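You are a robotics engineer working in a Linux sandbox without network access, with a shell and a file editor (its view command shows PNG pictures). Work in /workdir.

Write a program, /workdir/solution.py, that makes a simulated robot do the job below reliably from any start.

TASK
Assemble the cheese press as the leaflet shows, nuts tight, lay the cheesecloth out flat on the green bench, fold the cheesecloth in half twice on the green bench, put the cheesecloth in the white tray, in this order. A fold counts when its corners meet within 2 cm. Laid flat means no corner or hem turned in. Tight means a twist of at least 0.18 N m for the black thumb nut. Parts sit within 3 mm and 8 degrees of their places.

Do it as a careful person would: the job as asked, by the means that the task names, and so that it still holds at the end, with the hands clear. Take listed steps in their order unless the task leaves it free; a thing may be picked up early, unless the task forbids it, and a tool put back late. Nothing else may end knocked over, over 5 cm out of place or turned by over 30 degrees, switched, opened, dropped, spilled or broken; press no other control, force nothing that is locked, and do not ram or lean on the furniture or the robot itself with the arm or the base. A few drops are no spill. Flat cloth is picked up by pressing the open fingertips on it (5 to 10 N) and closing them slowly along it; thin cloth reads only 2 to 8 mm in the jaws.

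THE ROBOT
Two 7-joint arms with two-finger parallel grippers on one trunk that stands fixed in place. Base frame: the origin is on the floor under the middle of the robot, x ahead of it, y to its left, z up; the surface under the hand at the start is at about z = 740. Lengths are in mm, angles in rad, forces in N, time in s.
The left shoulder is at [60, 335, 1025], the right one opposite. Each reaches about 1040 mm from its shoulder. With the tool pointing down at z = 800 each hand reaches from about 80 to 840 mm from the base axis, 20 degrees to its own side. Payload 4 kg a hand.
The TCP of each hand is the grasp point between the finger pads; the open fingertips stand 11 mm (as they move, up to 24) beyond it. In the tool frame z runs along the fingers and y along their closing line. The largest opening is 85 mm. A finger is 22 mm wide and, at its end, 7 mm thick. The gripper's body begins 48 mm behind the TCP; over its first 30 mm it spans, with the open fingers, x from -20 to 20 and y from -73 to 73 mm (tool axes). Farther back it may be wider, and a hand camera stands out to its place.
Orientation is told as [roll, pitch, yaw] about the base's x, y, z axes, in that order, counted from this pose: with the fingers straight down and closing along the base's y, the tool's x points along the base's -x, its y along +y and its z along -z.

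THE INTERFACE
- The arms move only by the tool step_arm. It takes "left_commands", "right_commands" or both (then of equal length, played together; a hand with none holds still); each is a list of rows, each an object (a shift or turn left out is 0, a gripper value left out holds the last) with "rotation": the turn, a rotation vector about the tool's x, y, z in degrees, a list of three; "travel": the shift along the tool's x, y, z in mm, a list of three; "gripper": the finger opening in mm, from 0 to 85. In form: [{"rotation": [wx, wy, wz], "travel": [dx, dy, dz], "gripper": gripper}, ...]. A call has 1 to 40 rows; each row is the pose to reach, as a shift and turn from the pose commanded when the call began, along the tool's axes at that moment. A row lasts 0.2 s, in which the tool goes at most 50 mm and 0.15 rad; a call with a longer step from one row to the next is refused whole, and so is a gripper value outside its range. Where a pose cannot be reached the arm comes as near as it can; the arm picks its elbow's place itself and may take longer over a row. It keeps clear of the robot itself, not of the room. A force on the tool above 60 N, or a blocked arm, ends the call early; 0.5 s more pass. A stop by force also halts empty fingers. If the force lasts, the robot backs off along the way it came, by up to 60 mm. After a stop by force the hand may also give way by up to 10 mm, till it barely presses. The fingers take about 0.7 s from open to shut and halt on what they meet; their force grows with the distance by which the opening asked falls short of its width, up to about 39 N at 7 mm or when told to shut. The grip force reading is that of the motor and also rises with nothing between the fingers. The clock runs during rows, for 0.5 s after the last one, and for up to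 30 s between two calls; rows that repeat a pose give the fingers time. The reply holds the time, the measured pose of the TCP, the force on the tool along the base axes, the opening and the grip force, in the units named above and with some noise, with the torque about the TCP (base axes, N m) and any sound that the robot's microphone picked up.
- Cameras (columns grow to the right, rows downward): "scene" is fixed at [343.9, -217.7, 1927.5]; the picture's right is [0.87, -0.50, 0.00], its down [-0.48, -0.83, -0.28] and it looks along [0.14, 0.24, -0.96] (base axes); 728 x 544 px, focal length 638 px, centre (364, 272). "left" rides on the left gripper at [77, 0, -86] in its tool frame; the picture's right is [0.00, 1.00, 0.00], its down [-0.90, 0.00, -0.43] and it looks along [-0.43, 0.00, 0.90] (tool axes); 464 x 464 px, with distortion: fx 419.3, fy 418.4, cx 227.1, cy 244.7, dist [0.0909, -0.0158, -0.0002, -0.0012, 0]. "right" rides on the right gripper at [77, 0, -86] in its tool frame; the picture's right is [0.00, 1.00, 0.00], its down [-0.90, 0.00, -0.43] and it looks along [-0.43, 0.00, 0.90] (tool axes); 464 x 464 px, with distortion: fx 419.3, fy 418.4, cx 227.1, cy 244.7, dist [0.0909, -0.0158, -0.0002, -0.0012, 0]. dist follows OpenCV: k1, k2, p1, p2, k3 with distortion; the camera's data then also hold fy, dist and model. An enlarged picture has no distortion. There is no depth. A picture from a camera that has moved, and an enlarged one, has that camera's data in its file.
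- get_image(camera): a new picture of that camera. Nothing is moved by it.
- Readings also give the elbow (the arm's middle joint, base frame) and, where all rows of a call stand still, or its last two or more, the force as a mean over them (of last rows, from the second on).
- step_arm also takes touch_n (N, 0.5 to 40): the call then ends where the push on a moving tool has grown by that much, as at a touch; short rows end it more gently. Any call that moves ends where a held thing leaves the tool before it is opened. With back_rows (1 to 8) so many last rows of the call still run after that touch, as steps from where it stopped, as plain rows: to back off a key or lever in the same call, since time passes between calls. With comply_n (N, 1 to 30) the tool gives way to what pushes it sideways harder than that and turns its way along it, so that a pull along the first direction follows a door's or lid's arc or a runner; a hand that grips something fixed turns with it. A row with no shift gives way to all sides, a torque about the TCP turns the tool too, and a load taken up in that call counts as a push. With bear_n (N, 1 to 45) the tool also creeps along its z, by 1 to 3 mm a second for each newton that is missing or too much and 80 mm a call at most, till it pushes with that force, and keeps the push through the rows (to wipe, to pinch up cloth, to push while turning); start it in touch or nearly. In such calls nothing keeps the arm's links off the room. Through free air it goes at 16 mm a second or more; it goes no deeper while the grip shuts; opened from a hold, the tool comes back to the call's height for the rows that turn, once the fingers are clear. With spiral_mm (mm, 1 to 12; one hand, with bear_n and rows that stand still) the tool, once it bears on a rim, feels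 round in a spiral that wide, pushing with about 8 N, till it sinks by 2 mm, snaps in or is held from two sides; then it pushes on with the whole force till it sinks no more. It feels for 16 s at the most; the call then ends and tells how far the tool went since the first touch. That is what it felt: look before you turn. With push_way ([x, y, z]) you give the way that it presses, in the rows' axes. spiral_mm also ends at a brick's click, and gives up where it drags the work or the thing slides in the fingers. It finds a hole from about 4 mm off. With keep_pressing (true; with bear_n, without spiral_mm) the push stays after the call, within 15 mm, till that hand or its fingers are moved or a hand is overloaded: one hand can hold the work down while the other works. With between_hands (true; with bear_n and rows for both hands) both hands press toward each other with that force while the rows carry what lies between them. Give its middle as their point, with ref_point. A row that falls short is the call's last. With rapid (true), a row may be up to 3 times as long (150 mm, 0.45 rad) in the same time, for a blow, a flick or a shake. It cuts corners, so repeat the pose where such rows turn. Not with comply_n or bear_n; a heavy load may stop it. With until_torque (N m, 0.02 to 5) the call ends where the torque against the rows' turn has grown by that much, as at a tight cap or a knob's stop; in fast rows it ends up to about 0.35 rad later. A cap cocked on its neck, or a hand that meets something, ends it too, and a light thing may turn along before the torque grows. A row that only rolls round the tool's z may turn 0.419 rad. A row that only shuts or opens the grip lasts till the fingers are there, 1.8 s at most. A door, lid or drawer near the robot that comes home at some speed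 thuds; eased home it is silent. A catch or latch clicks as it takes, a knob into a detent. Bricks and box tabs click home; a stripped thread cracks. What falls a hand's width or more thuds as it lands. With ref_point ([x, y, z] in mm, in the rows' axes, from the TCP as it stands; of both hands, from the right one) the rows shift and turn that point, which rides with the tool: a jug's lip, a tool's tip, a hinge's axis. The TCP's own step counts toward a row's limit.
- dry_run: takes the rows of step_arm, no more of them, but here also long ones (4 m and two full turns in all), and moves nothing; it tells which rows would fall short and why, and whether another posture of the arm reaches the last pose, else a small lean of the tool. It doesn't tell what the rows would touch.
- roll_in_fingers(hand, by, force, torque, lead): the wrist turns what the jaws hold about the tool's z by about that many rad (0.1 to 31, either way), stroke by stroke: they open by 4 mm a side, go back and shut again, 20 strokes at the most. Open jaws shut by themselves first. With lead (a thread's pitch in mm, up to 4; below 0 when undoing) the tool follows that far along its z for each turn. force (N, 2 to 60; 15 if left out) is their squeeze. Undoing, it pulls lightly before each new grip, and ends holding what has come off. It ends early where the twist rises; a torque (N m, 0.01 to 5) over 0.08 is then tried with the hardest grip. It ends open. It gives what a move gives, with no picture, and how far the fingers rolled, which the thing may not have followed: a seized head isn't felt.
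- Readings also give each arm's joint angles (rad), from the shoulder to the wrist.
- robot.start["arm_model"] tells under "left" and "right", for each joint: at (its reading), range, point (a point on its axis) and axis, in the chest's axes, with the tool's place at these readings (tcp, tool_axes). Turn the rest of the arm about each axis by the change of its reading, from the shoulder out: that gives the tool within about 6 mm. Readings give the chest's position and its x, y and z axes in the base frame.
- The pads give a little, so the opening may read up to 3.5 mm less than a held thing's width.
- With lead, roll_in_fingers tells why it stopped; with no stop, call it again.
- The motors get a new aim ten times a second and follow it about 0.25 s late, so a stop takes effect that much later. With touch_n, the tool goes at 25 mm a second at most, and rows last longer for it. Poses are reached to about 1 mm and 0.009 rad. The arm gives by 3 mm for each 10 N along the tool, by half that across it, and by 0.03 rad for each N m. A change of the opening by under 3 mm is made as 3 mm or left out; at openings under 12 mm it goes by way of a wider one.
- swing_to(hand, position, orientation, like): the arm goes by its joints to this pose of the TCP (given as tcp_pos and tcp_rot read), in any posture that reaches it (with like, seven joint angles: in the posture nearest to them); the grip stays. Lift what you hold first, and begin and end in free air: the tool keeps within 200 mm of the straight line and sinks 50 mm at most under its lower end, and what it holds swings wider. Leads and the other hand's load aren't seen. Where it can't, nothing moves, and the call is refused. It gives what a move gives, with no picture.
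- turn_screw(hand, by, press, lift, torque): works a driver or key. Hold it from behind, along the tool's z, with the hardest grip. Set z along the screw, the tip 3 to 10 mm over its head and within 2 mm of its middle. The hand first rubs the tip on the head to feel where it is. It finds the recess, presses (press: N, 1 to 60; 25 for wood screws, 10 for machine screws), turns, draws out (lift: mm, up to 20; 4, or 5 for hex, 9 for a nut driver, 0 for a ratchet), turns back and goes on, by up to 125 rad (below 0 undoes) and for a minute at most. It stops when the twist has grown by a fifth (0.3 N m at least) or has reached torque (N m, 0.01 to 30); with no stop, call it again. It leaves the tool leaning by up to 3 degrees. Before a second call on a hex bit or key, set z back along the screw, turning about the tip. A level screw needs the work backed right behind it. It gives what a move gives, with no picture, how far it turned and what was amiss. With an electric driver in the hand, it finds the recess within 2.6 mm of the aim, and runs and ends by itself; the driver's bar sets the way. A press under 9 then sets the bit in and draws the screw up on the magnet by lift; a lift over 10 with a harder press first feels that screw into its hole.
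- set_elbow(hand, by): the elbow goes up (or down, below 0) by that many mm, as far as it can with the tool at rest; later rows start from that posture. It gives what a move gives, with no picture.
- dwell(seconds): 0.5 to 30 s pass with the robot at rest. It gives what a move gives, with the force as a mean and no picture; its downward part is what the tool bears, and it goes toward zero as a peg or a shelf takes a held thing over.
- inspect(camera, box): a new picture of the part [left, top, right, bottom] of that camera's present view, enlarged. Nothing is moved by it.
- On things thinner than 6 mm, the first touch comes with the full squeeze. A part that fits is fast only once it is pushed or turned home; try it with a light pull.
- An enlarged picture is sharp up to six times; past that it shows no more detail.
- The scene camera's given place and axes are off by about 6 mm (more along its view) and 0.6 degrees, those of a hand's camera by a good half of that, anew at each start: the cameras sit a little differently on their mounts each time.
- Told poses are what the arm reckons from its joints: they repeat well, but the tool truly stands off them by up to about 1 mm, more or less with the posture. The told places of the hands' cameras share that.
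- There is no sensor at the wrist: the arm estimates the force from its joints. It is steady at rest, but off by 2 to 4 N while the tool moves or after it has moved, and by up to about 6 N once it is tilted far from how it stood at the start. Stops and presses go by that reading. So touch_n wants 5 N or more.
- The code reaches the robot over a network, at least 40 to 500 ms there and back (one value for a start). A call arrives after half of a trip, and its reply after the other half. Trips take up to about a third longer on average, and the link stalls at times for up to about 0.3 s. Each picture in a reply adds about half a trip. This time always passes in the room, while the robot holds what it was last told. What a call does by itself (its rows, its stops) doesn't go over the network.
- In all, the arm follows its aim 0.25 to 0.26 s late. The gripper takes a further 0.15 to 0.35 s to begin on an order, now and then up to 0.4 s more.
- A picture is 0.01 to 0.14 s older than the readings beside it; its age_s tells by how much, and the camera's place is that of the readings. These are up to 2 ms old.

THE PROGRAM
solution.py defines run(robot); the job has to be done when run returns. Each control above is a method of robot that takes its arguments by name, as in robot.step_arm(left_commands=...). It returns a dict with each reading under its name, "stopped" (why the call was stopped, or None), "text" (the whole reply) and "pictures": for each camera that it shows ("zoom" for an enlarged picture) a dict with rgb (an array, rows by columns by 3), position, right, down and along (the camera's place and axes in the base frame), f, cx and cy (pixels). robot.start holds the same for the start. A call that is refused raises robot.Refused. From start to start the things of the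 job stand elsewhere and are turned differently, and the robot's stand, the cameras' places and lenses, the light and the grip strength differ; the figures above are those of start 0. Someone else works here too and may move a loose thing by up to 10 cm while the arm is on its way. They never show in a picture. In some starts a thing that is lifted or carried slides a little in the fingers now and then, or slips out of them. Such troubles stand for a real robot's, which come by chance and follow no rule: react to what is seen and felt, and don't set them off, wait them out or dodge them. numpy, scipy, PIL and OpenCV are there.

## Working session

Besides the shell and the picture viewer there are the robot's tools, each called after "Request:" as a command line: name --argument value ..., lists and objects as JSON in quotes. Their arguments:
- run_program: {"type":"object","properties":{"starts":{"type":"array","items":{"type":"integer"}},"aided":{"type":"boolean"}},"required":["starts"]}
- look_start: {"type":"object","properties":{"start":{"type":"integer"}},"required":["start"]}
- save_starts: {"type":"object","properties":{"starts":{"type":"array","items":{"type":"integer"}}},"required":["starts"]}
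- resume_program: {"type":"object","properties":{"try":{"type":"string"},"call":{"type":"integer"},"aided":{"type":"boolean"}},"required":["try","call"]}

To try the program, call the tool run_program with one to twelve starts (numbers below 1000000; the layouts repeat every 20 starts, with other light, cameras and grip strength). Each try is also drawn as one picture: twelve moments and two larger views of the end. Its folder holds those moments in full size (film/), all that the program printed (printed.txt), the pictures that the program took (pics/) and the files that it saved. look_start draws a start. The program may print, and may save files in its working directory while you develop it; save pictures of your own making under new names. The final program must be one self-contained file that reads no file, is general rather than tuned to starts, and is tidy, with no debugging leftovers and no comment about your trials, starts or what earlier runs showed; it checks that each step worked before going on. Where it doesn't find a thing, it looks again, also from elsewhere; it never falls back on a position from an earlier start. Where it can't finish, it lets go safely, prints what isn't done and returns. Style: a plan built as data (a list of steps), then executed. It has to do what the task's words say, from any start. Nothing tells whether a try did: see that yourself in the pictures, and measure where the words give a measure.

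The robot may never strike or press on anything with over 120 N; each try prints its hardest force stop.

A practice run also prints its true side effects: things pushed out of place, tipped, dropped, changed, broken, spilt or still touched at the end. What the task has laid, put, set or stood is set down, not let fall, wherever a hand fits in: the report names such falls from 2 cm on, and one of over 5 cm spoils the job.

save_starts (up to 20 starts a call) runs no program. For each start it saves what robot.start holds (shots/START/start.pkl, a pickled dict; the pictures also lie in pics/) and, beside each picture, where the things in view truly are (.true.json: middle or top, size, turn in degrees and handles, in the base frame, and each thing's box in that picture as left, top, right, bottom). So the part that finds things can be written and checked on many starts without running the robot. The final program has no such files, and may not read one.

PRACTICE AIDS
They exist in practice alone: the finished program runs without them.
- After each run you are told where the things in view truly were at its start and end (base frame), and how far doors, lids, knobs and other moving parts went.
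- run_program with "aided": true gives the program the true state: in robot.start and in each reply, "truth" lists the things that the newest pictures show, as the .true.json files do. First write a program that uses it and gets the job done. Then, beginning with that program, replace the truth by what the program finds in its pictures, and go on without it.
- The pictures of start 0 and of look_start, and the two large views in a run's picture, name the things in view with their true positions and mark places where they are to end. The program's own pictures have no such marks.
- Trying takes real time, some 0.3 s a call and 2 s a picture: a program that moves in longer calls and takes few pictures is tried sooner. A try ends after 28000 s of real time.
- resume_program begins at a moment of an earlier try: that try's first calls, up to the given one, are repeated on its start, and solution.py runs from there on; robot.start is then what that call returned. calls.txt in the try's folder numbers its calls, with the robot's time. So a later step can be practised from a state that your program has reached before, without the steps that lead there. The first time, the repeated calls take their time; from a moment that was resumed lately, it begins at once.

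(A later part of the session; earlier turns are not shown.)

```bash
cd /workdir && cat dev/10_core.py dev/20_vision.py
```

```text
"""Assemble the cheese press, then spread, fold and put away the cheesecloth.

Lengths are in mm and angles in rad, in the robot's base frame unless a name says otherwise.
"""
import math
from dataclasses import dataclass, field

import cv2
import numpy as np
from scipy import ndimage
from scipy.optimize import least_squares
from scipy.spatial.transform import Rotation

PI = math.pi
HANDS = ("left", "right")
SIDE = {"left": 1.0, "right": -1.0}
UP = np.array([0.0, 0.0, 1.0])
FINGERS_DOWN = np.diag([-1.0, 1.0, -1.0])
BENCH = 740.0
TRAVEL_Z = 975.0


class Trouble(Exception):
    """A step did not work out; it may be tried again."""


# ---------------------------------------------------------------- geometry

def vec(*values):
    return np.array(values, float)


def norm(v):
    return float(np.linalg.norm(v))


def unit(v):
    return np.asarray(v, float) / max(norm(v), 1e-9)


def at_height(point, z):
    return vec(point[0], point[1], z)


def heading(v):
    return math.atan2(v[1], v[0])


def along(angle):
    return vec(math.cos(angle), math.sin(angle), 0.0)


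def wrap(angle, period=2 * PI):
    return (angle + period / 2) % period - period / 2


def turned(rotvec):
    return Rotation.from_rotvec(rotvec).as_matrix()


def about_z(angle):
    return turned(UP * angle)


def rotvec_of(matrix):
    return Rotation.from_matrix(matrix).as_rotvec()


def swing(a, b):
    """The smallest rotation, as a vector, that takes direction a to direction b."""
    axis = np.cross(a, b)
    return unit(axis) * math.atan2(norm(axis), float(np.dot(a, b)))


@dataclass
class Frame:
    """A rigid placement: origin p, and the axes as the columns of R."""
    p: np.ndarray
    R: np.ndarray = field(default_factory=lambda: np.eye(3))

    def __matmul__(self, other):
        return Frame(self.p + self.R @ other.p, self.R @ other.R)

    def inverse(self):
        return Frame(-self.R.T @ self.p, self.R.T)

    def place(self, points):
        return np.asarray(points, float) @ self.R.T + self.p

    def local(self, points):
        return (np.asarray(points, float) - self.p) @ self.R

    def nudged(self, step):
        return Frame(self.p + step[:3], turned(step[3:6]) @ self.R)

    @property
    def yaw(self):
        return heading(self.R[:, 0])

    @property
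    def tilt(self):
        return math.acos(min(1.0, abs(self.R[2, 2])))


@dataclass
class Pose:
    """A tool pose. Its yaw is not wrapped: 0 and 2 pi are the two ends of the wrist's travel."""
    p: np.ndarray
    yaw: float = PI
    lean: np.ndarray = field(default_factory=lambda: np.zeros(3))

    @staticmethod
    def of(frame, near_yaw):
        lean = swing(-UP, frame.R[:, 2])
        yaw = heading((turned(-lean) @ frame.R @ FINGERS_DOWN)[:, 0])
        return Pose(frame.p.copy(), near_yaw + wrap(yaw - near_yaw), lean)

    @property
    def frame(self):
        return Frame(self.p, turned(self.lean) @ about_z(self.yaw) @ FINGERS_DOWN)

    def shifted(self, shift):
        return Pose(self.p + shift, self.yaw, self.lean)

    def at(self, z):
        return Pose(at_height(self.p, z), self.yaw, self.lean)

    def toward(self, other, share):
        return Pose(self.p + (other.p - self.p) * share, self.yaw + (other.yaw - self.yaw) * share,
                    self.lean + (other.lean - self.lean) * share)


def shoulder(hand):
    return vec(60.0, 335.0 * SIDE[hand], 1025.0)


def easy_yaw(hand, point):
    """The yaw at which the wrist is in the middle of its travel over this point."""
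    return PI + heading(point - shoulder(hand))


def nearest_yaw(yaw, wanted, period=2 * PI):
    return wanted + wrap(yaw - wanted, period)


def stretch(hand, pose):
    """How far the wrist is from the shoulder in this pose."""
    return norm(pose.p - 310 * pose.frame.R[:, 2] - shoulder(hand))


def within_reach(hand, pose):
    """The pose, leaning toward the shoulder or away from it as far as the arm needs."""
    inward = np.cross(UP, unit(at_height(shoulder(hand) - pose.p, 0)))
    way = inward if stretch(hand, pose) > 500 else -inward
    for angle in np.arange(0, 1.2, 0.02):
        leaning = Pose(pose.p, pose.yaw, pose.lean + way * angle)
        if 248 < stretch(hand, leaning) < 724:
            break
    return leaning


# ---------------------------------------------------------------- the arms

class Arms:
    """Moves the two arms in base-frame poses and keeps their latest readings."""

    def __init__(self, robot):
        self.robot = robot
        self.reading = robot.start
        self.aim = {}
        for hand in HANDS:
            self.resync(hand)

    def call(self, name, **arguments):
        try:
            reply = getattr(self.robot, name)(**arguments)
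        except self.robot.Refused as refusal:
            raise Trouble(f"{name} was refused: {refusal}") from refusal
        if "left_tcp_pos" in reply:
            self.reading = reply
        return reply

    def tool(self, hand):
        turn = Rotation.from_euler("xyz", self.reading[hand + "_tcp_rot"]).as_matrix()
        return Frame(vec(*self.reading[hand + "_tcp_pos"]), turn @ FINGERS_DOWN)

    def joints(self, hand):
        return vec(*self.reading[hand + "_joint angles"])

    def gap(self, hand):
        return float(self.reading[hand + "_finger_gap"])

    def force(self, hand):
        return vec(*self.reading.get(hand + "_mean force", self.reading[hand + "_ft_force"]))

    def resync(self, hand):
        """Takes the measured pose as the aim. The last joint tells how far the wrist is wound."""
        tool = self.tool(hand)
        self.aim[hand] = Pose.of(tool, easy_yaw(hand, tool.p) - SIDE[hand] * self.joints(hand)[6])

    def rows(self, hand, poses, grips=None):
        start = self.aim[hand].frame.inverse()
        rows = []
        for i, pose in enumerate(poses):
            step = start @ pose.frame
            rows.append({"travel": step.p.tolist(), "rotation": np.degrees(rotvec_of(step.R)).tolist()})
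            if grips is not None and grips[i] is not None:
                rows[-1]["gripper"] = float(grips[i])
        return rows

    def play(self, paths, grips=None, **options):
        """Runs one pose a row for each hand in paths. Returns why it was stopped, or None."""
        for first in range(0, len(next(iter(paths.values()))), 40):
            part = slice(first, first + 40)
            commands = {hand + "_commands": self.rows(hand, path[part], grips and grips[part])
                        for hand, path in paths.items()}
            reply = self.call("step_arm", **commands, **options)
            stopped = reply["stopped"] or ("out of reach" if "out of reach" in reply["text"] else None)
            for hand, path in paths.items():
                self.aim[hand] = path[part][-1]
                if stopped or "bear_n" in options:
                    self.resync(hand)
            if stopped:
                return stopped
        return None

    def trace(self, routes, speed):
        """Cuts routes (equally many way poses for each hand) into rows."""
        paths = {hand: [] for hand in routes}
        here = {hand: self.aim[hand] for hand in routes}
        for goals in zip(*routes.values()):
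            count = 1
            for hand, goal in zip(routes, goals):
                turn = abs(goal.yaw - here[hand].yaw) + norm(goal.lean - here[hand].lean)
                count = max(count, math.ceil(norm(goal.p - here[hand].p) / (0.2 * speed)), math.ceil(turn / 0.14))
            for hand, goal in zip(routes, goals):
                paths[hand] += [here[hand].toward(goal, (i + 1) / count) for i in range(count)]
                here[hand] = goal
        return paths

    def move_both(self, routes, speed=230.0, grip=None, rest=0, **options):
        paths = self.trace(routes, speed)
        paths = {hand: path + path[-1:] * rest for hand, path in paths.items()}
        count = len(next(iter(paths.values())))
        return self.play(paths, None if grip is None else [grip] * count, **options)

    def move(self, hand, *route, **options):
        return self.move_both({hand: route}, **options)

    def grip(self, hand, opening):
        return self.play({hand: [self.aim[hand]] * 2}, [opening] * 2)

    def settle(self, hand, pose):
        """Goes to the pose and takes out what the readings show of the remaining error."""
        self.move(hand, pose, speed=100)
        for _ in range(3):
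            tool, aim = Pose.of(self.tool(hand), pose.yaw), self.aim[hand]
            if norm((tool.p - pose.p)[:2]) < 0.3 and abs(tool.yaw - pose.yaw) < 0.003:
                return
            self.move(hand, Pose(aim.p + pose.p - tool.p, aim.yaw + pose.yaw - tool.yaw, aim.lean))

    def lower(self, hand, z, touch=7.0, speed=25.0):
        """Feels its way straight down to z. Returns how far above z it ended."""
        self.move(hand, self.aim[hand].at(z), speed=speed, touch_n=touch)
        return self.tool(hand).p[2] - z

    def press_down(self, paths, force, grips=None, **options):
        """Runs the paths while the hands push down with this force."""
        frame = self.aim[next(iter(paths))].frame
        return self.play(paths, grips, bear_n=force, push_way=(frame.R.T @ -UP).tolist(), **options)

    def crossing(self, hand, pose, height):
        """A route to the pose that goes up to this height, across and down."""
        here = self.aim[hand]
        top = [here.at(max(here.p[2], height)), pose.at(max(pose.p[2], height))]
        return [within_reach(hand, way) for way in top] + [pose]

    def travel(self, hand, pose, height=TRAVEL_Z, **options):
        stopped = self.move(hand, *self.crossing(hand, pose, height), **options)
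        if stopped and norm(self.tool(hand).p - pose.p) > 8:
            raise Trouble(f"the {hand} hand did not get through: {stopped}")

    def swing(self, hand, pose):
        """Goes to the pose by the joints, through free air, and ends with the elbow a little outward."""
        bearing = SIDE[hand] * heading(pose.p - shoulder(hand))
        twist = SIDE[hand] * (pose.yaw - easy_yaw(hand, pose.p))
        turn = Rotation.from_matrix(pose.frame.R @ FINGERS_DOWN).as_euler("xyz")
        self.call("swing_to", hand=hand, position=pose.p.tolist(), orientation=turn.tolist(),
                  like=[-bearing - 0.5, 0.6, -0.7, 1.4, 0.35, 1.3, -twist - 0.3])
        self.resync(hand)

    def rise(self, height, hands=HANDS):
        low = [hand for hand in hands if self.aim[hand].p[2] < height - 5]
        if low:
            self.move_both({hand: [within_reach(hand, self.aim[hand].at(height))] for hand in low})

    def park(self, hands=HANDS):
        """Takes the arms out of the scene camera's way."""
        spots = {hand: Pose(vec(400, 620 * SIDE[hand], 1020), PI + 0.7 * SIDE[hand]) for hand in hands}
        away = [hand for hand in hands if norm(self.aim[hand].p - spots[hand].p) > 8]
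        self.rise(TRAVEL_Z, away)
        for hand in sorted(away, key=lambda hand: self.aim[hand].p[0]):
            try:
                self.swing(hand, spots[hand])
            except Trouble:
                self.move(hand, within_reach(hand, self.aim[hand].shifted(vec(0, 200 * SIDE[hand], 0))))
                self.swing(hand, spots[hand])


# ---------------------------------------------------------------- pictures

MOUNT_DOUBT = vec(3.0, 3.0, 4.0, 0.007, 0.007, 0.007)


class View:
    """A picture with its camera, whose axes are right, down and along. Blockers are shapes in the way."""

    def __init__(self, picture, mount=np.zeros(6), blockers=()):
        self.rgb = np.asarray(picture["rgb"])[..., :3]
        self.smooth = cv2.GaussianBlur(self.rgb.astype(np.float32), (0, 0), 0.7)
        self.blockers = list(blockers)
        axes = np.column_stack([picture["right"], picture["down"], picture["along"]])
        self.told = Frame(vec(*picture["position"]), Rotation.from_matrix(axes).as_matrix())
        self.focal = vec(picture["f"], picture.get("fy", picture["f"]))
        self.centre = vec(picture["cx"], picture["cy"])
        self.dist = np.resize(np.asarray(picture.get("dist", np.zeros(5)), float), 5)
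        self.size = vec(self.rgb.shape[1], self.rgb.shape[0])
        self.camera = self.told
        self.remount(mount)

    def remount(self, mount):
        """Sets how far the camera sits off its told place: a shift and a turn, in its own axes."""
        self.camera = self.told @ Frame(mount[:3], turned(mount[3:]))

    def distorted(self, xy):
        k1, k2, p1, p2, k3 = self.dist
        x, y = xy[..., 0], xy[..., 1]
        r2 = np.minimum(x * x + y * y, 2.0)
        gain = 1 + r2 * (k1 + r2 * (k2 + r2 * k3))
        return np.stack([x * gain + 2 * p1 * x * y + p2 * (r2 + 2 * x * x),
                         y * gain + p1 * (r2 + 2 * y * y) + 2 * p2 * x * y], -1)

    def pixels(self, points):
        local = self.camera.local(points)
        return self.distorted(local[..., :2] / np.maximum(local[..., 2:], 1.0)) * self.focal + self.centre

    def rays(self, pixels):
        seen = (np.asarray(pixels, float) - self.centre) / self.focal
        xy = seen.copy()
        for _ in range(5):
            xy += seen - self.distorted(xy)
        return np.concatenate([xy, np.ones_like(xy[..., :1])], -1) @ self.camera.R.T

    def on_level(self, pixels, z):
        rays = self.rays(pixels)
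        return self.camera.p + rays * (z - self.camera.p[2]) / rays[..., 2:]

    def shows(self, pixels, margin=2):
        return np.all((pixels >= margin) & (pixels <= self.size - 1 - margin), axis=-1)

    def tints(self, blur=1.0):
        """Redness, blueness and brightness as logarithms, so that a colour cast is a plain offset."""
        red, green, blue = cv2.split(np.log(cv2.GaussianBlur(self.rgb.astype(np.float32), (0, 0), blur) + 4))
        return cv2.merge([red - green, blue - green, green])

    def bench_tints(self, blur=1.0):
        """The tints less those of the bench, which is the least red of what the picture shows."""
        tints = self.tints(blur)
        return tints - np.median(tints[tints[..., 0] < np.percentile(tints[..., 0], 15)], axis=0)


def sample(image, pixels):
    """The image's values at these pixels, which may be an array of any shape."""
    flat = np.asarray(pixels, np.float32).reshape(-1, 2)
    padded = np.resize(flat, (-(-len(flat) // 256), 256, 2))
    values = cv2.remap(image, padded, None, cv2.INTER_LINEAR, borderMode=cv2.BORDER_REPLICATE)
    return values.reshape(-1, *image.shape[2:])[:len(flat)].reshape(*np.shape(pixels)[:-1], *image.shape[2:])


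def cleaned(mask, size=3):
    disc = cv2.getStructuringElement(cv2.MORPH_ELLIPSE, (size, size))
    return cv2.morphologyEx(cv2.morphologyEx(mask.astype(np.uint8), cv2.MORPH_OPEN, disc), cv2.MORPH_CLOSE, disc)


def contours_of(mask):
    found = cv2.findContours(mask.astype(np.uint8), cv2.RETR_EXTERNAL, cv2.CHAIN_APPROX_NONE)[0]
    return [c[:, 0].astype(float) for c in sorted(found, key=cv2.contourArea, reverse=True)]


def bench_area(tints, margin):
    """A mask of the bench with all that lies on it, widened by margin pixels."""
    green = cleaned((tints[..., 0] < 0.09) & (np.abs(tints[..., 1]) < 0.08), 5)
    outlines = [c for c in contours_of(green) if len(c) > 40]
    if not outlines:
        return np.ones_like(green)
    hull = cv2.convexHull(np.concatenate(outlines).astype(np.int32))
    area = cv2.fillConvexPoly(np.zeros_like(green), hull, 1)
    return cv2.polylines(area, [hull], True, 1, max(1, int(2 * margin)))
```

```bash
cd /workdir && cat dev/30_parts.py dev/35_job.py dev/40_press.py
```

```text
# ---------------------------------------------------------------- the things of the job

def ring(radius, z):
    return np.array([along(i * PI / 6) * radius + UP * z for i in range(12)])


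ROD_X = 72.0
ROD_TOP = 140.0
RODS = [body for x in (-ROD_X, ROD_X) for body in (Round(3.9, 24.2, ROD_TOP, x), Round(6.9, 24.1, 24.2, x))]
BAR_HOLES = [Round(4.85, 0.2, 17.9, x) for x in (-ROD_X, ROD_X)]

BASE = Kind("base", Shape([Block((-99.6, -59.5, 3.2), (99.6, 59.5, 22.7)), Round(38.1, 22.7, 26.8), *RODS], face=22.7),
            rest=BENCH, spread=118, patch=ring(50, 23), tint=(0.39, -0.16), period=PI)
HOOP = Kind("hoop", Shape([Round(43.1, 0.8, 51.6)], [Round(38.9, 0.8, 51.6)], face=51.6),
            rest=BENCH + 9, spread=45, patch=ring(41, 52), tint=(0.14, 0.18), tilt=0.2)
FOLLOWER = Kind("follower", Shape([Round(37.5, 0.2, 13.2), Round(15.9, 13.2, 70.0)], face=13.2, spacing=3.0),
                rest=BENCH + 9, spread=45, patch=ring(27, 13), tint=(0.42, -0.18), tilt=0.2)
BAR = Kind("bar", Shape([Block((-92.1, -15.1, 0.2), (92.1, 15.1, 17.9))], BAR_HOLES, face=17.9),
           rest=BENCH + 13, spread=95, patch=segment(vec(-60, 0, 18), vec(60, 0, 18), 10)[0], tint=(0.47, 0.03),
           tilt=0.65, period=PI)
NUT = Kind("nut", Shape([Round(15.9, 5.6, 16.4)], [Round(4.05, 5.6, 16.4)], face=16.4, spacing=2.5),
           rest=BENCH + 7, spread=18, patch=ring(10, 16), tint=(0.23, 0.14), tilt=0.7)
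TRAY = Kind("tray", Shape([Block((-120, -120, 0), (120, 120, 30))], [Block((-117, -117, 4), (117, 117, 30))], face=30, spacing=8.0),
            rest=BENCH, spread=170, patch=ring(118, 30), tint=(0.17, 0.11), period=PI / 2)


# ---------------------------------------------------------------- what the robot knows

GRID = 5.0
GROUND = np.stack(np.meshgrid(np.arange(200, 900, GRID), np.arange(-400, 600, GRID), BENCH, indexing="ij"), -1)[:, :, 0]


class Job:
    """The arms, the cameras and what has been found so far."""

    def __init__(self, robot):
        self.arms = Arms(robot)
        self.scene = View(self.arms.call("get_image", camera="scene")["pictures"]["scene"])
        self.mounts = {camera: np.zeros(6) for camera in ("scene", *HANDS)}
        self.landmarks = []
        self.overview = None
        self.base = None
        self.fitted = []
        self.loose_nuts = []
        self.carried = None
        self.wound = {-ROD_X: 0.0, ROD_X: 0.0}
        self.tray_aside = np.zeros(3)

    def look(self, hand):
        picture = self.arms.call("get_image", camera=hand)["pictures"][hand]
        return View(picture, self.mounts[hand], [(fingers(self.arms.gap(hand)), self.arms.tool(hand))])

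    def zoom(self, centre, half_x, half_y):
        """An enlarged scene picture of this part of the bench."""
        corners = [at_height(centre, BENCH + 20) + vec(a * half_x, b * half_y, 0) for a in (-1, 1) for b in (-1, 1)]
        pixels = self.scene.pixels(np.array(corners))
        box = np.clip([*pixels.min(0), *pixels.max(0)], 0, [*self.scene.size] * 2)
        reply = self.arms.call("inspect", camera="scene", box=[int(value) for value in box])
        return View(reply["pictures"]["zoom"], self.mounts["scene"])

    def survey(self):
        """Parks the arms and takes a picture of the whole bench."""
        self.arms.park()
        self.overview = View(self.arms.call("get_image", camera="scene")["pictures"]["scene"], self.mounts["scene"])
        return self.overview

    def add_landmark(self, seen, true):
        """Corrects the scene camera by a point that it showed at seen and a hand's camera at true."""
        self.scene.remount(self.mounts["scene"])
        self.landmarks.append((self.scene.pixels(seen), true))
        pixels, points = (np.array(part) for part in zip(*self.landmarks))

        def misses(mount):
            self.scene.remount(mount)
            return np.r_[np.arcsinh((self.scene.pixels(points) - pixels).ravel() / 0.7), mount / (2 * MOUNT_DOUBT)]

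        self.mounts["scene"] = least_squares(misses, np.zeros(6), x_scale=MOUNT_DOUBT).x
        self.scene.remount(self.mounts["scene"])

    def room(self, also_free=None):
        """For each place of GROUND, how far it is from all but bare bench; below zero where it is covered."""
        pixels = self.overview.pixels(GROUND)
        tints = sample(self.overview.bench_tints(2.0), pixels)
        bare = (tints[..., 0] < 0.17) & (np.abs(tints[..., 1] + 0.02) < 0.1)
        if also_free is not None:
            bare |= sample(also_free, pixels) > 0
        bare = np.pad(cleaned(bare & self.overview.shows(pixels)), 1)
        return GRID * (ndimage.distance_transform_edt(bare) - ndimage.distance_transform_edt(1 - bare))[1:-1, 1:-1]

    def free_spot(self, footprint):
        """A level frame on bare bench in the left hand's easy reach, with room for these (x, radius) discs."""
        room = self.room()
        distance = np.linalg.norm((GROUND - shoulder("left"))[..., :2], axis=-1)
        awkward = 0.5 * np.maximum(np.abs(distance - 470) - 170, 0) + 0.01 * distance
        for rod in rods_of(self.base):
            awkward += np.maximum(125 - np.linalg.norm(GROUND - rod, axis=-1), 0)
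        choices = []
        for yaw in np.arange(12) * PI / 12:
            spare = np.min([ndimage.shift(room, -along(yaw)[:2] * x / GRID, order=0) - radius for x, radius in footprint], axis=0)
            rating = np.minimum(spare, 20) - awkward
            choices.append((rating.max(), GROUND.reshape(-1, 3)[rating.argmax()], yaw))
        _, place, yaw = max(choices, key=lambda choice: choice[0])
        return Frame(place, about_z(yaw))


# ---------------------------------------------------------------- the press: finding things

@dataclass(eq=False)
class Part:
    """A part of the press and how it is handled. Heights are counted from its underside.

    The fingers close on width, aside from its axis, with their tips at the height tips. In the base's frame
    it meets its guide at the height mouth and ends at the height seat. It may hang askew in the hand by slack.
    """
    kind: Kind
    width: float
    aside: float
    tips: float
    mouth: float
    seat: float
    slack: float
    footprint: tuple

    @property
    def opening(self):
        return self.width + 20


HOOP_PART = Part(HOOP, width=4.3, aside=41, tips=29, mouth=29, seat=23, slack=0.06, footprint=((0, 55),))
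FOLLOWER_PART = Part(FOLLOWER, width=32, aside=0, tips=45, mouth=75, seat=29, slack=0.06, footprint=((0, 50),))
BAR_PART = Part(BAR, width=30, aside=0, tips=2, mouth=ROD_TOP, seat=99, slack=0.11,
                footprint=((-80, 25), (-45, 25), (0, 42), (45, 25), (80, 25)))
NUT_PART = Part(NUT, width=32, aside=0, tips=5, mouth=ROD_TOP, seat=124, slack=0.12, footprint=((0, 42),))
NUT_RUN = 36.0
NUT_PITCH = 1.25
NUT_TORQUE = 0.35
PRESS_AREA = vec(520, 200, BENCH), 420


def over(point, height, yaw=None):
    """The left hand's pose above a point."""
    yaw = easy_yaw("left", point) if yaw is None else yaw
    return within_reach("left", Pose(at_height(point, height), yaw))


def look_from(job, pose, **options):
    job.arms.travel("left", pose, **options)
    return job.look("left")


def with_press(job, view):
    """Tells the view which parts already stand on the base."""
    view.blockers += [(part.kind.shape, job.base @ Frame(vec(x, 0, part.seat))) for part, x in job.fitted]
    return view


def sight_base(job, view, slack=1.0):
    """Corrects the base's place by this picture. Returns whether it shows the base there."""
    frame = fit([view], BASE.shape, job.base, vec(slack, slack, 0.1, 1e-4, 1e-4, slack / 120), (4 + 3 * slack, 5, 4, 3, 2, 2))
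    choices = [(frame, agreement([view], BASE.shape, frame) + 0.05)]
    if choices[0][1] < 0.55:
        choices.append(find_nearby(view, BASE, job.base, 25))
    frame, rating = max(choices, key=lambda choice: choice[1])
    if rating > 0.5:
        job.base = Frame(at_height(frame.p, BENCH), about_z(frame.yaw))
    return rating > 0.5


def find_base(job):
    """Finds the base from afar and then from above. The first time, this also calibrates the cameras."""
    for seen in find_from_afar(job.survey(), BASE, *PRESS_AREA)[:2]:
        centre = easy_yaw("left", seen.p)
        view = look_from(job, over(seen.p + along(centre) * -20, 965))
        view.blockers += [(part.kind.shape, seen @ Frame(vec(x, 0, part.seat))) for part, x in job.fitted]
        frame, rating = find_nearby(view, BASE, seen, 45)
        if rating < 0.35:
            continue
        if job.base is None:
            views = [view] + [look_from(job, over(frame.p - along(yaw) * 20, height, yaw), height=945)
                              for yaw, height in ((centre + 2.1, 945), (centre - 2.1, 965))]
            frame = fit(views, BASE.shape, frame, vec(8, 8, 0.3, 1e-3, 1e-3, 0.1), (14, 10, 6, 4, 3, 2, 2), job.mounts["left"])
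            if agreement(views, BASE.shape, frame) < 0.55:
                job.mounts["left"][:] = 0
                continue
            job.add_landmark(seen.place(UP * 23), frame.place(UP * 23))
        elif wrap(frame.yaw - job.base.yaw) ** 2 > (PI / 2) ** 2:
            frame = frame @ Frame(np.zeros(3), about_z(PI))
        job.base = frame
        return
    raise Trouble("the base was not found")


def inspect_press(job, x=0.0):
    """A picture of the press from above the place x, with the base's place checked."""
    for _ in range(2):
        spot = job.base.place(vec(x, 0, 0))
        yaw = nearest_yaw(job.base.yaw + PI / 2, easy_yaw("left", spot), PI)
        view = with_press(job, look_from(job, over(spot + along(yaw) * -15, 960, yaw), height=950))
        if sight_base(job, view, slack=3.0):
            return view
        find_base(job)
    raise Trouble("the base cannot be made out")


def rods_of(base):
    return [base.place(vec(x, 0, 0)) for x in (-ROD_X, ROD_X)]


def bring_in_reach(job):
    """Slides the bare base, held by its round boss, till the left hand can stand upright over both rods."""
    def range_of(base):
        return max(norm((rod - shoulder("left"))[:2]) for rod in rods_of(base))

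    if range_of(job.base) < 688:
        return
    arms = job.arms
    away = at_height(job.base.p - shoulder("left"), 0)
    shift = unit(away) * min(0.0, 666 - norm(away))
    for turn in np.linspace(0, wrap(heading(away) + PI / 2 - job.base.yaw, PI), 13):
        if range_of(Frame(job.base.p + shift, about_z(job.base.yaw + turn))) < 676:
            break
    yaw = nearest_yaw(job.base.yaw + PI / 4, easy_yaw("left", job.base.p) - turn / 2, PI / 2)
    grasp = within_reach("left", Pose(job.base.p + UP * (23 + fingertip(85)), yaw))
    arms.travel("left", within_reach("left", grasp.shifted(UP * 130)), grip=85)
    arms.move("left", grasp.shifted(UP * 15), speed=100)
    arms.lower("left", grasp.p[2] - 3)
    arms.move("left", arms.aim["left"].shifted(UP * (fingertip(76) - fingertip(85) + 0.7)), grip=85)
    arms.grip("left", 0)
    if arms.gap("left") > 70:
        arms.move("left", Pose(arms.aim["left"].p + shift, yaw + turn, grasp.lean), speed=40)
    arms.grip("left", 85)
    arms.move("left", within_reach("left", arms.aim["left"].shifted(UP * 140)), speed=120)
    find_base(job)
    if range_of(job.base) > 692:
        raise Trouble("the base is still out of reach")


def elbow_room(job, pose, opening):
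    """The least distance of the hand from the base's rods, and of its fingers from the loose nuts."""
    def flat(points):
        return pose.frame.local(np.array([at_height(point, pose.p[2]) for point in points]).reshape(-1, 3))[:, :2]

    hand = [((77, 0), 34), ((0, 0), 48), ((0, 48), 30), ((0, -48), 30)]
    room = [norm(rod - centre) - radius for rod in flat(rods_of(job.base)) for centre, radius in hand]
    nuts = [nut for nut in flat([nut.p for nut in job.loose_nuts]) if norm(nut) > 22]
    return min(room + [norm(nut - (0, side * (opening / 2 + 4))) - 24 for nut in nuts for side in (-1, 1)])


def grasp_for(job, part, frame):
    """The pose in which the left hand takes a part that lies at frame."""
    axis, easy, lean = frame.R[:, 2], easy_yaw("left", frame.p), np.zeros(3)
    if part.kind.period:
        choices = [(frame.yaw + turn, shift) for turn in (0, PI) for shift in (0, -30, 30)]
        lean = swing(UP, axis) * 0.4 * (frame.tilt > part.slack)
    elif frame.tilt > part.slack:
        choices = [(heading(axis) + turn, 0) for turn in (0, PI)]
    else:
        choices = [(easy + turn * PI / 6, 0) for turn in range(-4, 5)]
    rated = []
    for yaw, shift in choices:
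        pinched = frame.place(vec(shift, 0, part.tips + 6)) + along(yaw + PI / 2) * part.aside
        pose = Pose(pinched + turned(lean) @ UP * (fingertip(part.width) - 6), nearest_yaw(yaw, easy), lean)
        twist = abs(pose.yaw - easy)
        rated.append((min(elbow_room(job, pose, part.opening), 6) - twist - 0.2 * abs(shift) - 100 * (twist > 2.6), pose))
    return within_reach("left", max(rated, key=lambda item: item[0])[1])


def home_in(job, part, guess):
    """Follows a part with the hand's camera till the hand stands over its grasp. Returns its frame, or None."""
    frame, last = guess, None
    for looks in range(4):
        grasp = grasp_for(job, part, frame)
        if looks and norm((grasp.p - last.p)[:2]) < 8 and abs(grasp.yaw - last.yaw) < 0.25:
            return frame
        if looks == 3:
            return None
        height = grasp.p[2] + 45 + part.kind.spread
        view = look_from(job, over(grasp.p - along(grasp.yaw) * 0.2 * part.kind.spread, height, grasp.yaw),
                         height=height if looks else TRAVEL_Z, grip=85)
        frame, rating = find_nearby(view, part.kind, frame, 30)
        if rating < 0.5:
            return None
        last = grasp


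def find_part(job, part):
    """Finds a loose part and leaves the left hand above it."""
    def loose(kind):
        found = find_from_afar(job.overview, kind, *PRESS_AREA)
        taken = [job.scene.pixels(job.base.place(vec(x, 0, other.seat + other.kind.shape.face))) for other, x in job.fitted]
        return [frame for frame in found
                if all(norm(job.scene.pixels(frame.place(UP * kind.shape.face)) - pixel) > 9 for pixel in taken)]

    job.survey()
    job.loose_nuts = loose(NUT)[:2]
    for seen in loose(part.kind)[:4]:
        frame = home_in(job, part, seen)
        if frame is not None:
            top = UP * part.kind.shape.face
            if frame.tilt < part.slack and norm((frame.p - seen.p)[:2]) < 12:
                job.add_landmark(job.scene.on_level(job.scene.pixels(seen.place(top)), frame.place(top)[2]), frame.place(top))
            return frame
    raise Trouble(f"no loose {part.kind.name} was found")


# ---------------------------------------------------------------- the press: putting parts in place

def take(job, part, frame):
    """Picks the part up, and notes where it sits in the tool's frame."""
    arms = job.arms
    grasp = grasp_for(job, part, frame)
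    arms.move("left", grasp.shifted(UP * 45), grasp.shifted(UP * 30), grip=part.opening)
    short = arms.lower("left", grasp.p[2])
    if short > 9:
        raise Trouble(f"something is in the way of the fingers at the {part.kind.name}")
    if short > 1.5:
        arms.move("left", arms.aim["left"].shifted(UP * 2))
    arms.grip("left", 0)
    if not part.width - 3.5 < arms.gap("left") < part.width + 7:
        raise Trouble(f"the fingers missed the {part.kind.name}")
    job.carried = part, arms.tool("left").inverse() @ frame
    if arms.move("left", arms.aim["left"].shifted(UP * 30), speed=80) or arms.gap("left") < part.width - 3.5:
        raise Trouble(f"the {part.kind.name} slipped")


def let_go(job, part):
    job.arms.grip("left", part.opening)
    job.carried = None
    job.arms.move("left", within_reach("left", job.arms.aim["left"].shifted(UP * 45)), speed=120)


def pose_for(held, target):
    """The left hand's pose that brings the part, held so, to target."""
    return Pose.of(target @ held.inverse(), easy_yaw("left", target.p))


def upright(held):
    """The frame of a round part, turned about its own axis so that its x lies along the tool's."""
    axis = held.R[:, 2]
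    ahead = unit(vec(-1, 0, 0) + axis * axis[0])
    return Frame(held.p, np.column_stack([ahead, np.cross(axis, ahead), axis]))


def set_down(job):
    """Stands the carried part on a free spot of the bench. Returns about where it is then."""
    part, held = job.carried
    spot = job.free_spot(part.footprint)
    yaw = nearest_yaw(spot.yaw, easy_yaw("left", spot.p), PI)
    held = upright(held)
    level = pose_for(held, Frame(spot.p, about_z(yaw)))
    pose = Pose(level.p, yaw, level.lean * min(1.0, 0.2 / max(norm(level.lean), 0.2)))
    pose = within_reach("left", pose.shifted(spot.p - (pose.frame @ held).p))
    job.arms.travel("left", pose.shifted(UP * 22))
    job.arms.lower("left", pose.p[2] - 4, touch=6)
    let_go(job, part)
    return Frame(spot.p, about_z(yaw))


def fetch(job, part, frame=None):
    """Gets the part square into the hand. One that lies tilted or awkwardly is first stood on the bench."""
    for _ in range(3):
        frame = frame or find_part(job, part)
        take(job, part, frame)
        if job.carried[1].tilt < part.slack:
            return
        frame = home_in(job, part, set_down(job))
    raise Trouble(f"the {part.kind.name} does not lie level")


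def sight_held(job, view):
    """Measures how the carried part sits in the hand now."""
    part, held = job.carried
    tool = job.arms.tool("left")
    tilt = 0.015 if part is NUT_PART else 0.05
    doubt = vec(2, 2, 1.5, tilt, tilt, 0.02 if part.kind.period else 1e-3)
    frames = [fit([view], part.kind.shape, tool @ Frame(held.p + vec(x, 0, z), held.R), doubt, (12, 9, 6, 4, 3, 2, 2))
              for x, z in ((0, 0), (3, 0), (-3, 0), (0, 4))]
    ratings = [agreement([view], part.kind.shape, frame) - 0.005 * norm(tool.local(frame.p) - held.p) for frame in frames]
    frame = frames[int(np.argmax(ratings))]
    job.carried = part, upright(tool.inverse() @ frame)
    view.blockers.append((part.kind.shape, frame))
    if max(ratings) < 0.35 or job.carried[1].tilt > 2 * part.slack:
        raise Trouble(f"the {part.kind.name} has shifted in the fingers")


def insert(job, part, x):
    """Lowers the carried part onto its seat at the place x along the base, and lets go."""
    arms = job.arms

    def pose_at(height):
        place = job.base.place(vec(x, 0, height))
        yaw = nearest_yaw(job.base.yaw + (PI / 2 if part is NUT_PART else 0), easy_yaw("left", place), PI)
        return pose_for(upright(job.carried[1]), Frame(place, about_z(yaw)))

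    for attempt in range(2):
        view = look_from(job, within_reach("left", pose_at(part.mouth + 25)), height=pose_at(ROD_TOP + 25).p[2])
        sight_held(job, view)
        if sight_base(job, with_press(job, view)):
            break
        if attempt:
            raise Trouble("the base cannot be made out")
        find_base(job)
    arms.settle("left", pose_at(part.mouth + 5))
    floor, speed = pose_at(part.seat).p[2] - 4, 10 if part is NUT_PART else 25
    short = arms.lower("left", floor, speed=speed)
    if short > 7.5:
        arms.play({"left": [arms.aim["left"]] * 2}, bear_n=10, spiral_mm=3)
        short = arms.lower("left", floor, touch=9, speed=speed)
    if part is NUT_PART:
        sight_held(job, job.look("left"))
        short = (arms.tool("left") @ job.carried[1]).p[2] - (BENCH + part.seat - 4)
    if short > 14:
        arms.move("left", pose_at(part.mouth + 10), speed=60)
        raise Trouble(f"the {part.kind.name} does not go in")
    job.fitted.append((part, x))
    let_go(job, part)


def check_seat(job, part, x):
    """Looks at the part's seat. Returns the part's frame if it lies askew there, and whether it sits right."""
    view = inspect_press(job, x)
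    view.blockers.pop(1 + job.fitted.index((part, x)))
    seat, shape = job.base @ Frame(vec(x, 0, part.seat)), part.kind.shape
    doubt = vec(1.5, 1.5, 2, 0.01, 0.01, 0.01 if part.kind.period else 1e-3)
    if part is NUT_PART:
        frames = [fit([view], shape, Frame(seat.p + UP * rise), doubt) for rise in (-7, 0, 7)]
        return None, max(agreement([view], shape, frame) for frame in frames) > 0.5
    level = fit([view], shape, seat, doubt)
    frame, rating = find_nearby(view, part.kind, seat, 25)
    if agreement([view], shape, level) > max(0.45, rating - 0.06):
        frame = level
    elif rating < 0.57:
        return None, False
    off = seat.local(frame.p)
    return frame, norm(off[:2]) < 2.7 and abs(off[2]) < 3.5 and frame.tilt < 0.06


def install(job, part, x=0.0):
    """Puts a part on the press and checks that it sits there. One left askew on its seat is put in anew."""
    frame = None
    for _ in range(3):
        if (part, x) not in job.fitted:
            fetch(job, part, frame)
            insert(job, part, x)
        frame, seated = check_seat(job, part, x)
        if seated:
            return
        job.fitted.remove((part, x))
    raise Trouble(f"the {part.kind.name} does not sit right")


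# ---------------------------------------------------------------- the press: the nuts

def steady_base(job):
    """Holds the base down with the right hand's fingertips, so that it cannot turn with a nut."""
    arms = job.arms
    inspect_press(job)
    corners = [job.base.place(vec(x, y, 23)) for x in (-84, 84) for y in (-46, 46)]
    spot = min(corners, key=lambda corner: norm(corner - shoulder("right")))
    back = unit(at_height(shoulder("right") - spot, 0))
    pose = Pose(spot + back * 15.6 + UP * 21.6, easy_yaw("right", spot), 1.05 * np.cross(UP, back))
    arms.move("left", within_reach("left", arms.aim["left"].at(1010)))
    arms.travel("right", pose.shifted(back * 70 + UP * 70), grip=0)
    arms.move("right", pose.shifted(UP * 12), pose.shifted(UP * 3), speed=100)
    arms.press_down({"right": [arms.aim["right"]] * 6}, 25, keep_pressing=True)
    if norm(arms.tool("right").p - pose.p) > 9:
        raise Trouble("the right hand did not come to rest on the base")


def release_base(job):
    arms = job.arms
    arms.resync("right")
    lifted = arms.aim["right"].shifted(UP * 12)
    arms.move("right", lifted, lifted.shifted(UP * 20 - 90 * lifted.frame.R[:, 2]), speed=100)


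def turn_nut(job, x):
    """Screws a nut some way down its rod. Returns whether it has come tight on the bar."""
    arms = job.arms
    sunk = min(job.wound[x], NUT_RUN) * NUT_PITCH / (2 * PI)
    grasp = job.base.place(vec(x, 0, NUT_PART.seat - sunk + NUT_PART.tips + fingertip(NUT_PART.width)))
    arms.travel("left", Pose(grasp + UP * 35, easy_yaw("left", grasp)), height=940, grip=NUT_PART.opening - 8)
    arms.settle("left", Pose(grasp, easy_yaw("left", grasp)))
    reply = arms.call("roll_in_fingers", hand="left", by=float(np.clip(NUT_RUN - job.wound[x], 5, 15)),
                      torque=NUT_TORQUE, lead=NUT_PITCH)
    arms.resync("left")
    let_go(job, NUT_PART)
    if "nothing" in (reply["stopped"] or ""):
        raise Trouble("the fingers missed the nut")
    job.wound[x] += reply["fingers rolled"]
    return "torque asked for" in (reply["stopped"] or "") and job.wound[x] > NUT_RUN - 12


def tighten_nuts(job):
    """Screws the two nuts down by turns, so that the bar stays level, till both are tight."""
    steady_base(job)
    tight = [False]
    for x in (-ROD_X, ROD_X) * 8:
        tight.append(turn_nut(job, x))
        if all(tight[-2:]):
            release_base(job)
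            if not all(check_seat(job, NUT_PART, x)[1] for x in job.wound):
                raise Trouble("a nut is not on its rod")
            return
    raise Trouble("the nuts do not come tight")
```

```bash
cd /workdir && cat dev/main_d4.py dev/cl3.py dev/aid.py dev/cs4.sh dev/main_p6.py dev/build.sh dev/mock.py; cat /tmp/m.py
```

```text
_st=slide_tray
def slide_tray(job,shift):
    _st(job,shift); t=thing(LAST[0],'white tray') if LAST[0] else None; print(' tray',I(job.tray_aside[:2]),t and (t[0]['centre'][:2],t[0]['yaw']))
_lf=Lane.find
def _find(self,job):
    r=_lf(self,job); print(' L',I(r[0].p[:2]),round(math.degrees(r[0].yaw)),round(r[1])); return r
Lane.find=_find
def run(robot):
    job=Job(robot); g=job.arms; n=startno(); v=VAR.get(n,({},{},{},{}))
    print('V',v)
    try:
        if 'mock' not in os.getcwd(): find_base(job)
        else: job.base=Frame(vec(600,280,740))
        make_room(job)
        lay_flat(job)
        P1[0]=True; TAG[0]='F0'; fold_once(job,**v[0]); PP[0]=True
        TAG[0]='F1'; fold_again(job,**v[1]); PP[0]=False
        if 'mock' not in os.getcwd(): return_tray(job)
        TAG[0]='F2'; put_in_tray(job,**v[2])
        TAG[0]='T'; see_cloth(job)
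    except Trouble as t:
        print('TROUBLE',t); g.move_both({h:[g.aim[h]]*3 for h in HANDS},grip=40); job.survey()
D=dict
VAR={22:({},D(),D()),25:({},D(),D()),26:({},D(),D()),32:({},D(),D()),18:({},D(opening=48),D()),19:({},D(opening=48),D()),73:({},D(opening=48),D())}
LAST=[None]
_call2=Arms.call
def _keepreply(self,name,**k):
    r=_call2(self,name,**k)
    if r.get('pictures') and 'truth' in r: LAST[0]=r
    return r
Arms.call=_keepreply
J=[None]
_init=Job.__init__
def _i(self,robot): _init(self,robot); J[0]=self
Job.__init__=_i
def truecorners():
    c=thing(LAST[0],'cheesecloth') if LAST[0] else None; return np.array(c[0]['own_corners']) if c else np.zeros((4,3))
def spreadof(K): return '%d/%d'%tuple(round(max(norm((a-b)[:n]) for a in K for b in K)) for n in(2,3))
def I(v): return np.rint(v).astype(int).tolist()
def zs(job,tag,cam='right'):
    r=job.arms.call('get_image',camera=cam); _k[0]+=1; Image.fromarray(r['pictures'][cam]['rgb']).save(f's{_k[0]:02d}_{tag}.png')
    pickle.dump((r['pictures'][cam],job.arms.tool(cam).p,job.arms.tool(cam).R,job.arms.gap(cam),job.mounts[cam],truecorners()),open(f's{_k[0]:02d}_{tag}.pkl','wb'))
TAG=['']
_zoom=Job.zoom
def _z(self,*a):
    v=_zoom(self,*a); _k[0]+=1; Image.fromarray(v.rgb).save(f's{_k[0]:02d}_z{TAG[0]}.png')
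    pickle.dump((LAST[0] and LAST[0]['pictures'].get('zoom'),self.mounts['scene'],truecorners()),open(f's{_k[0]:02d}_z{TAG[0]}.pkl','wb')); return v
Job.zoom=_z
_ch=check_holding
def check_holding(job,hands=HANDS):
    print(' g',*[job.arms.gap(h) for h in hands])
    if HOLDPICS[0]:
        zs(job,'hold',[*hands][-1]); K=truecorners(); print('  S',spreadof(K),'z',I(K[:,2]-740))
    _ch(job,hands)
HOLDPICS=[False]
_pinch=pinch
def pinch(job,nips,*a,**k):
    K=truecorners(); out=[]
    for n in nips.values():
        D=Frame(n.moved(a[0]/2).point,about_z(n.out)).local(K); out+=[[I(d[:2]) for d in D if norm(d[:2])<35] or round(min((Frame(n.point,about_z(n.out)).local((K[i]+K[j])/2) for i,j in((0,3),(1,2))),key=norm)[0])]
    print(' b',*out); _pinch(job,nips,*a,**k)
_see=see_cloth
def see_cloth(job,closely=False):
    s=_see(job,closely); K=truecorners()
    
    pass; L=s.frame.local(K); c=thing(LAST[0],'cheesecloth') if LAST[0] else None; t=TAG[0]
    if t=='F0': print('F0',I(s.size),'K',*[I(l) for l in L],'open',c and c[0]['lies_open'])
    if t=='F1': print('F1',I(s.size),'miss',I((K[0]-K[3])@s.frame.R),I((K[1]-K[2])@s.frame.R))
    if t in('F2','F3','T'):
        D=(K-K.mean(0))@s.frame.R; print(t,I(s.size),'SPREAD',spreadof(K),'x',I(D[:,0]),'y',I(D[:,1]),'z',I(K[:,2]-740))
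    TAG[0]=''; return s
_sm=smooth_corner
def smooth_corner(job,sheet,hand,nip):
    local = Frame(nip.point, about_z(nip.out)).local(sheet.outline)
    print(' e',round(float((truecorners()[3]-nip.point)@along(nip.out))),round(local[np.abs(local[:, 1] + 4 * nip.camera) < 9, 0].max(initial=0))); _sm(job,sheet,hand,nip)
def calib(job):
    if not LAST[0]: return
    true=View(job.arms.robot.start['pictures']['scene']); t=(thing(LAST[0],'white tray') or thing(LAST[0],'cloth tray'))
    job.survey(); s=see_tray(job); t=(thing(LAST[0],'white tray') or thing(LAST[0],'cloth tray'))[0]; print('tray err',(s.p-vec(*t.get('centre',t.get('top'))))[:2])
def variant():
    f='/workdir/dev/counter'; v=int(open(f).read()); open(f,'w').write(str(v+1)); return v


def probe(job,tag,sheet):
    if tag!='start': zs(job,tag,'right')
    D=sheet.frame.local(truecorners()); SH[0]=sheet
    print(' ',tag,'x',I(D[:,0]),'y',I(D[:,1]),*(['z',I(D[:,2]+3)] if tag!='start' else ['c',I(sheet.frame.local(sheet.corners[2]))[:2]]))
SH=[None]
_se=corner_shift
def corner_shift(job,known,outward):
    r=_se(job,known,outward); D=SH[0].frame.local(truecorners()); zs(job,'sight','right')
    k=(1,2) if SH[0].frame.local(known)[1]>0 else (0,3)
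    print(' se',I(r@SH[0].frame.R)[:2],*([I(SH[0].frame.local(known+r))[:2],'K',I(D[k[0]])[:2],I(D[k[1]])[:2]] if k[0] else [])); return r
def pinched(job,nips):
    if len(nips)==2 and PP[0]: zs(job,'pinchR','right'); zs(job,'pinchL','left')
PP=[False]

def probe1(job,tag,F):
    if not P1[0]: return
    zs(job,tag+'S','scene' and 'left'); v=job.zoom(F.p,200,200); D=F.local(truecorners())
    if tag in('pin','up'): print(' ',tag,'R',I([D[0,0],D[3,0]]),'L',I([D[1,0],D[2,0]]),'z',I(D[:,2]))
    else: print(' ',tag,'R',I(D[0]-D[3]),'L',I(D[1]-D[2]))
P1=[False]
import pickle
from PIL import Image
np.set_printoptions(precision=1,suppress=True,linewidth=200)
def proj(c,P):
    d=np.asarray(P,float)-c['position']; z=d@c['along']
    return np.stack([c['cx']+c['f']*(d@c['right'])/z,c['cy']+c['f']*(d@c['down'])/z],-1)
def things(T):
    if isinstance(T,dict): T=T.get('scene',T)
    if isinstance(T,dict): T=T['things']
    return T
def thing(r,n):
    return [t for t in things(r['truth']) if t['name']==n]
_k=[0]
def snap(g,name,c,half=220,z=760):
    sc=g.robot.start['pictures']['scene'] if 'scene' in g.robot.start['pictures'] else SC[0]
    P=np.array([[c[0]+a*half,c[1]+b*half,z] for a in(-1,1) for b in(-1,1)]); u=proj(sc,P)
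    box=np.clip([*u.min(0),*u.max(0)],0,[728,544,728,544])
    r=g.call('inspect',camera='scene',box=[int(x) for x in box])
    _k[0]+=1; Image.fromarray(r['pictures']['zoom']['rgb']).save(f's{_k[0]:02d}_{name}.png')
    return r
SC=[None]
def hsnap(g,name,h):
    r=g.call('get_image',camera=h)
    _k[0]+=1; Image.fromarray(r['pictures'][h]['rgb']).save(f's{_k[0]:02d}_{name}.png')
    return r
def state(g,tag,hands=HANDS):
    print(tag,'t',g.reading['time_s'],*[f"{h[0]}: {g.tool(h).p} F{g.force(h)} gap {g.gap(h)} grip {g.reading[h+'_grasp_force']}" for h in hands], g.reading['stopped'] or '')
import os,re
def startno():
    m=re.search(r'start(\d+)',os.getcwd()); return int(m.group(1)) if m else -1
def cloth(r):
    c=thing(r,'cheesecloth')
    if not c: print('no cloth'); return None
    c=c[0]; print('   cloth',np.array(c['own_corners']).astype(int).tolist(),'top',c['top_z'],'open',c['lies_open']); return np.array(c['own_corners'])
import builtins
_log=open('log.txt','a')
def print(*a,**k):
    builtins.print(*a,file=_log,**k); _log.flush()
_call=Arms.call
def _logged(self,name,**k):
    try: r=_call(self,name,**k)
    except Trouble as e:
        print('  !!',e); raise
    self.ncall=getattr(self,'ncall',0)+1
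    if 'left_tcp_pos' in r:
        extra=[l for l in r['text'].split('\n') if not re.match(r'(left_|right_|chest|time_s|(left|right) joints allow)',l)]
        extra=[l.split('; the commanded')[0] for l in extra if 'as much as was asked' not in l and 'amount asked' not in l and not l.startswith('picture')]
        if extra: print(f'  #{self.ncall} {name}:',' | '.join(extra)[:400])
        if any('short' in l for l in extra): print('     q',np.array(r['left_joint angles']).round(2).tolist(),np.array(r['right_joint angles']).round(2).tolist())
    return r
Arms.call=_logged
#!/bin/bash
for d in $(ls -d /workdir/runs/$1* | sort -V); do echo "## $(basename $d) $(sed -n '1p;/^F0/,$p' $d/log.txt | grep -v '^ L\|^F0\|^ *q \|: *$\|stops so far[^|]*$\|^ tray' | cut -c1-${2:-100}| tr '\n' ';' | sed 's/, /,/g; s/  */ /g; s/approached as far as the arm can//g') $(grep -A12 Traceback $d/printed.txt | tail -4)"; done

traced('turn_nut',lambda r,j,*a: f"{j.arms.joints('left')}"); traced('steady_base',lambda r,j: f"{j.arms.tool('right').p} {j.arms.force('right')}"); traced('bring_in_reach'); traced('recover')
PLAN=[Step("find base",find_base),Step("reach",bring_in_reach),Step("hoop",install,(HOOP_PART,)),Step("follower",install,(FOLLOWER_PART,)),Step("bar",install,(BAR_PART,)),
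 Step("nut 1",install,(NUT_PART,-ROD_X)),Step("nut 2",install,(NUT_PART,ROD_X)),Step("tighten",tighten_nuts)]
def run(robot):
    job=Job(robot)
    for st in PLAN[:-1]:
        print('=====',st.name,job.arms.ncall)
        if not attempt(job,st): print('GAVE UP'); break
    job.survey()
    if 'truth' in job.arms.reading: print(job.arms.reading['truth'])
#!/bin/bash
# usage: build.sh [dev mains...]  -> solution.py
cd /workdir
cat dev/[1-9][0-9]_*.py "$@" > solution.py && python3 -m py_compile solution.py
import pickle,json,glob,sys,os,runpy,copy,numpy as np
from scipy.spatial.transform import Rotation as Rt
FD=np.diag([-1.,1,-1])
class Robot:
    class Refused(Exception): pass
    def __init__(s,n):
        s.start=pickle.load(open(f'/workdir/shots/{n}/start.pkl','rb'))
        T=json.load(open(sorted(glob.glob(f'/workdir/shots/{n}/pics/*scene*.true.json'))[0])); s.start['truth']=T if isinstance(T,list) else T['things']
        s.r={k:v for k,v in s.start.items() if k!='pictures'}; s.r['text']=''; s.r['stopped']=None; s.n=0
    def rep(s,**p): s.n+=1; return {**copy.deepcopy({k:v for k,v in s.r.items() if k!='arm_model'}),'pictures':p}
    def step_arm(s,**k):
        for h in('left','right'):
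            R=k.get(h+'_commands')
            if not R: continue
            assert len(R)<=40
            p=np.array(s.r[h+'_tcp_pos']); M=Rt.from_euler('xyz',s.r[h+'_tcp_rot']).as_matrix()@FD; lt=np.zeros(3); lr=Rt.identity()
            for r in R:
                t=np.array(r['travel']); q=Rt.from_rotvec(np.radians(r['rotation']))
                if np.linalg.norm(t-lt)>50.01 or (q*lr.inv()).magnitude()>.4191 or np.linalg.norm((q*lr.inv()).as_rotvec()[:2])>.1501: print('LONG ROW',h,t-lt,(q*lr.inv()).magnitude())
                lt,lr=t,q
                if 'gripper' in r: assert 0<=r['gripper']<=85; s.r[h+'_finger_gap']=max(3,r['gripper'])
            s.r[h+'_tcp_pos']=(p+M@lt).tolist(); s.r[h+'_tcp_rot']=Rt.from_matrix(M@lr.as_matrix()@FD).as_euler('xyz').tolist(); s.j(h)
        return s.rep()
    def j(s,h):
        sd=1 if h=='left' else -1; p=s.r[h+'_tcp_pos']; y=s.r[h+'_tcp_rot'][2]-np.pi-np.arctan2(p[1]-335*sd,p[0]-60)
        s.r[h+'_joint angles']=[0,.5,0,1.4,0,1.3,-sd*((y+np.pi)%(2*np.pi)-np.pi)]
    def swing_to(s,hand,position,orientation,like=None):
        s.r[hand+'_tcp_pos']=position; s.r[hand+'_tcp_rot']=orientation; s.j(hand); return s.rep()
    def get_image(s,camera): return s.rep(**{camera:s.start['pictures']['scene']})
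    def inspect(s,camera,box): return s.rep(zoom=s.start['pictures'][camera])
    def __getattr__(s,n): return lambda **k:s.rep()
for a in sys.argv[1:]:
    d=f'/tmp/mock_start{a}'; os.system(f'rm -rf {d}; mkdir {d}'); os.chdir(d); R=Robot(2)
    runpy.run_path('/workdir/solution.py')['run'](R)
    L=open('log.txt').read().strip().split('\n') if os.path.exists('log.txt') else ['']
    print(a,'calls',R.n,L[-1][:100])
import sys,glob,pickle; sys.path.insert(0,'/tmp')
from lib import *
from PIL import Image, ImageDraw
fs=[sorted(glob.glob(d+'/*sight.pkl'))[-1] for d in sorted(glob.glob('runs/06[13]_*')) if glob.glob(d+'/*sight.pkl')]
W=Image.new('RGB',(1500,900))
for k,f in enumerate(fs[:15]):
    pic,*_=pickle.load(open(f,'rb')); v=View(pic); m=cloth_mask(v); im=v.rgb.copy()
    for c in contours_of(m): cv2.polylines(im,[c.astype(np.int32)],True,(255,0,255),2)
    t=v.bench_tints(1.2); print(f[5:17],np.round(np.median(t[m>0],axis=0),2),np.round(np.percentile(t[m>0][:,:2],[5,95],axis=0).T.ravel(),2))
    i=Image.fromarray(im).resize((300,300)); ImageDraw.Draw(i).text((3,3),f[5:],fill='red'); W.paste(i,(k%5*300,k//5*300))
W.save('v/a.png')
```

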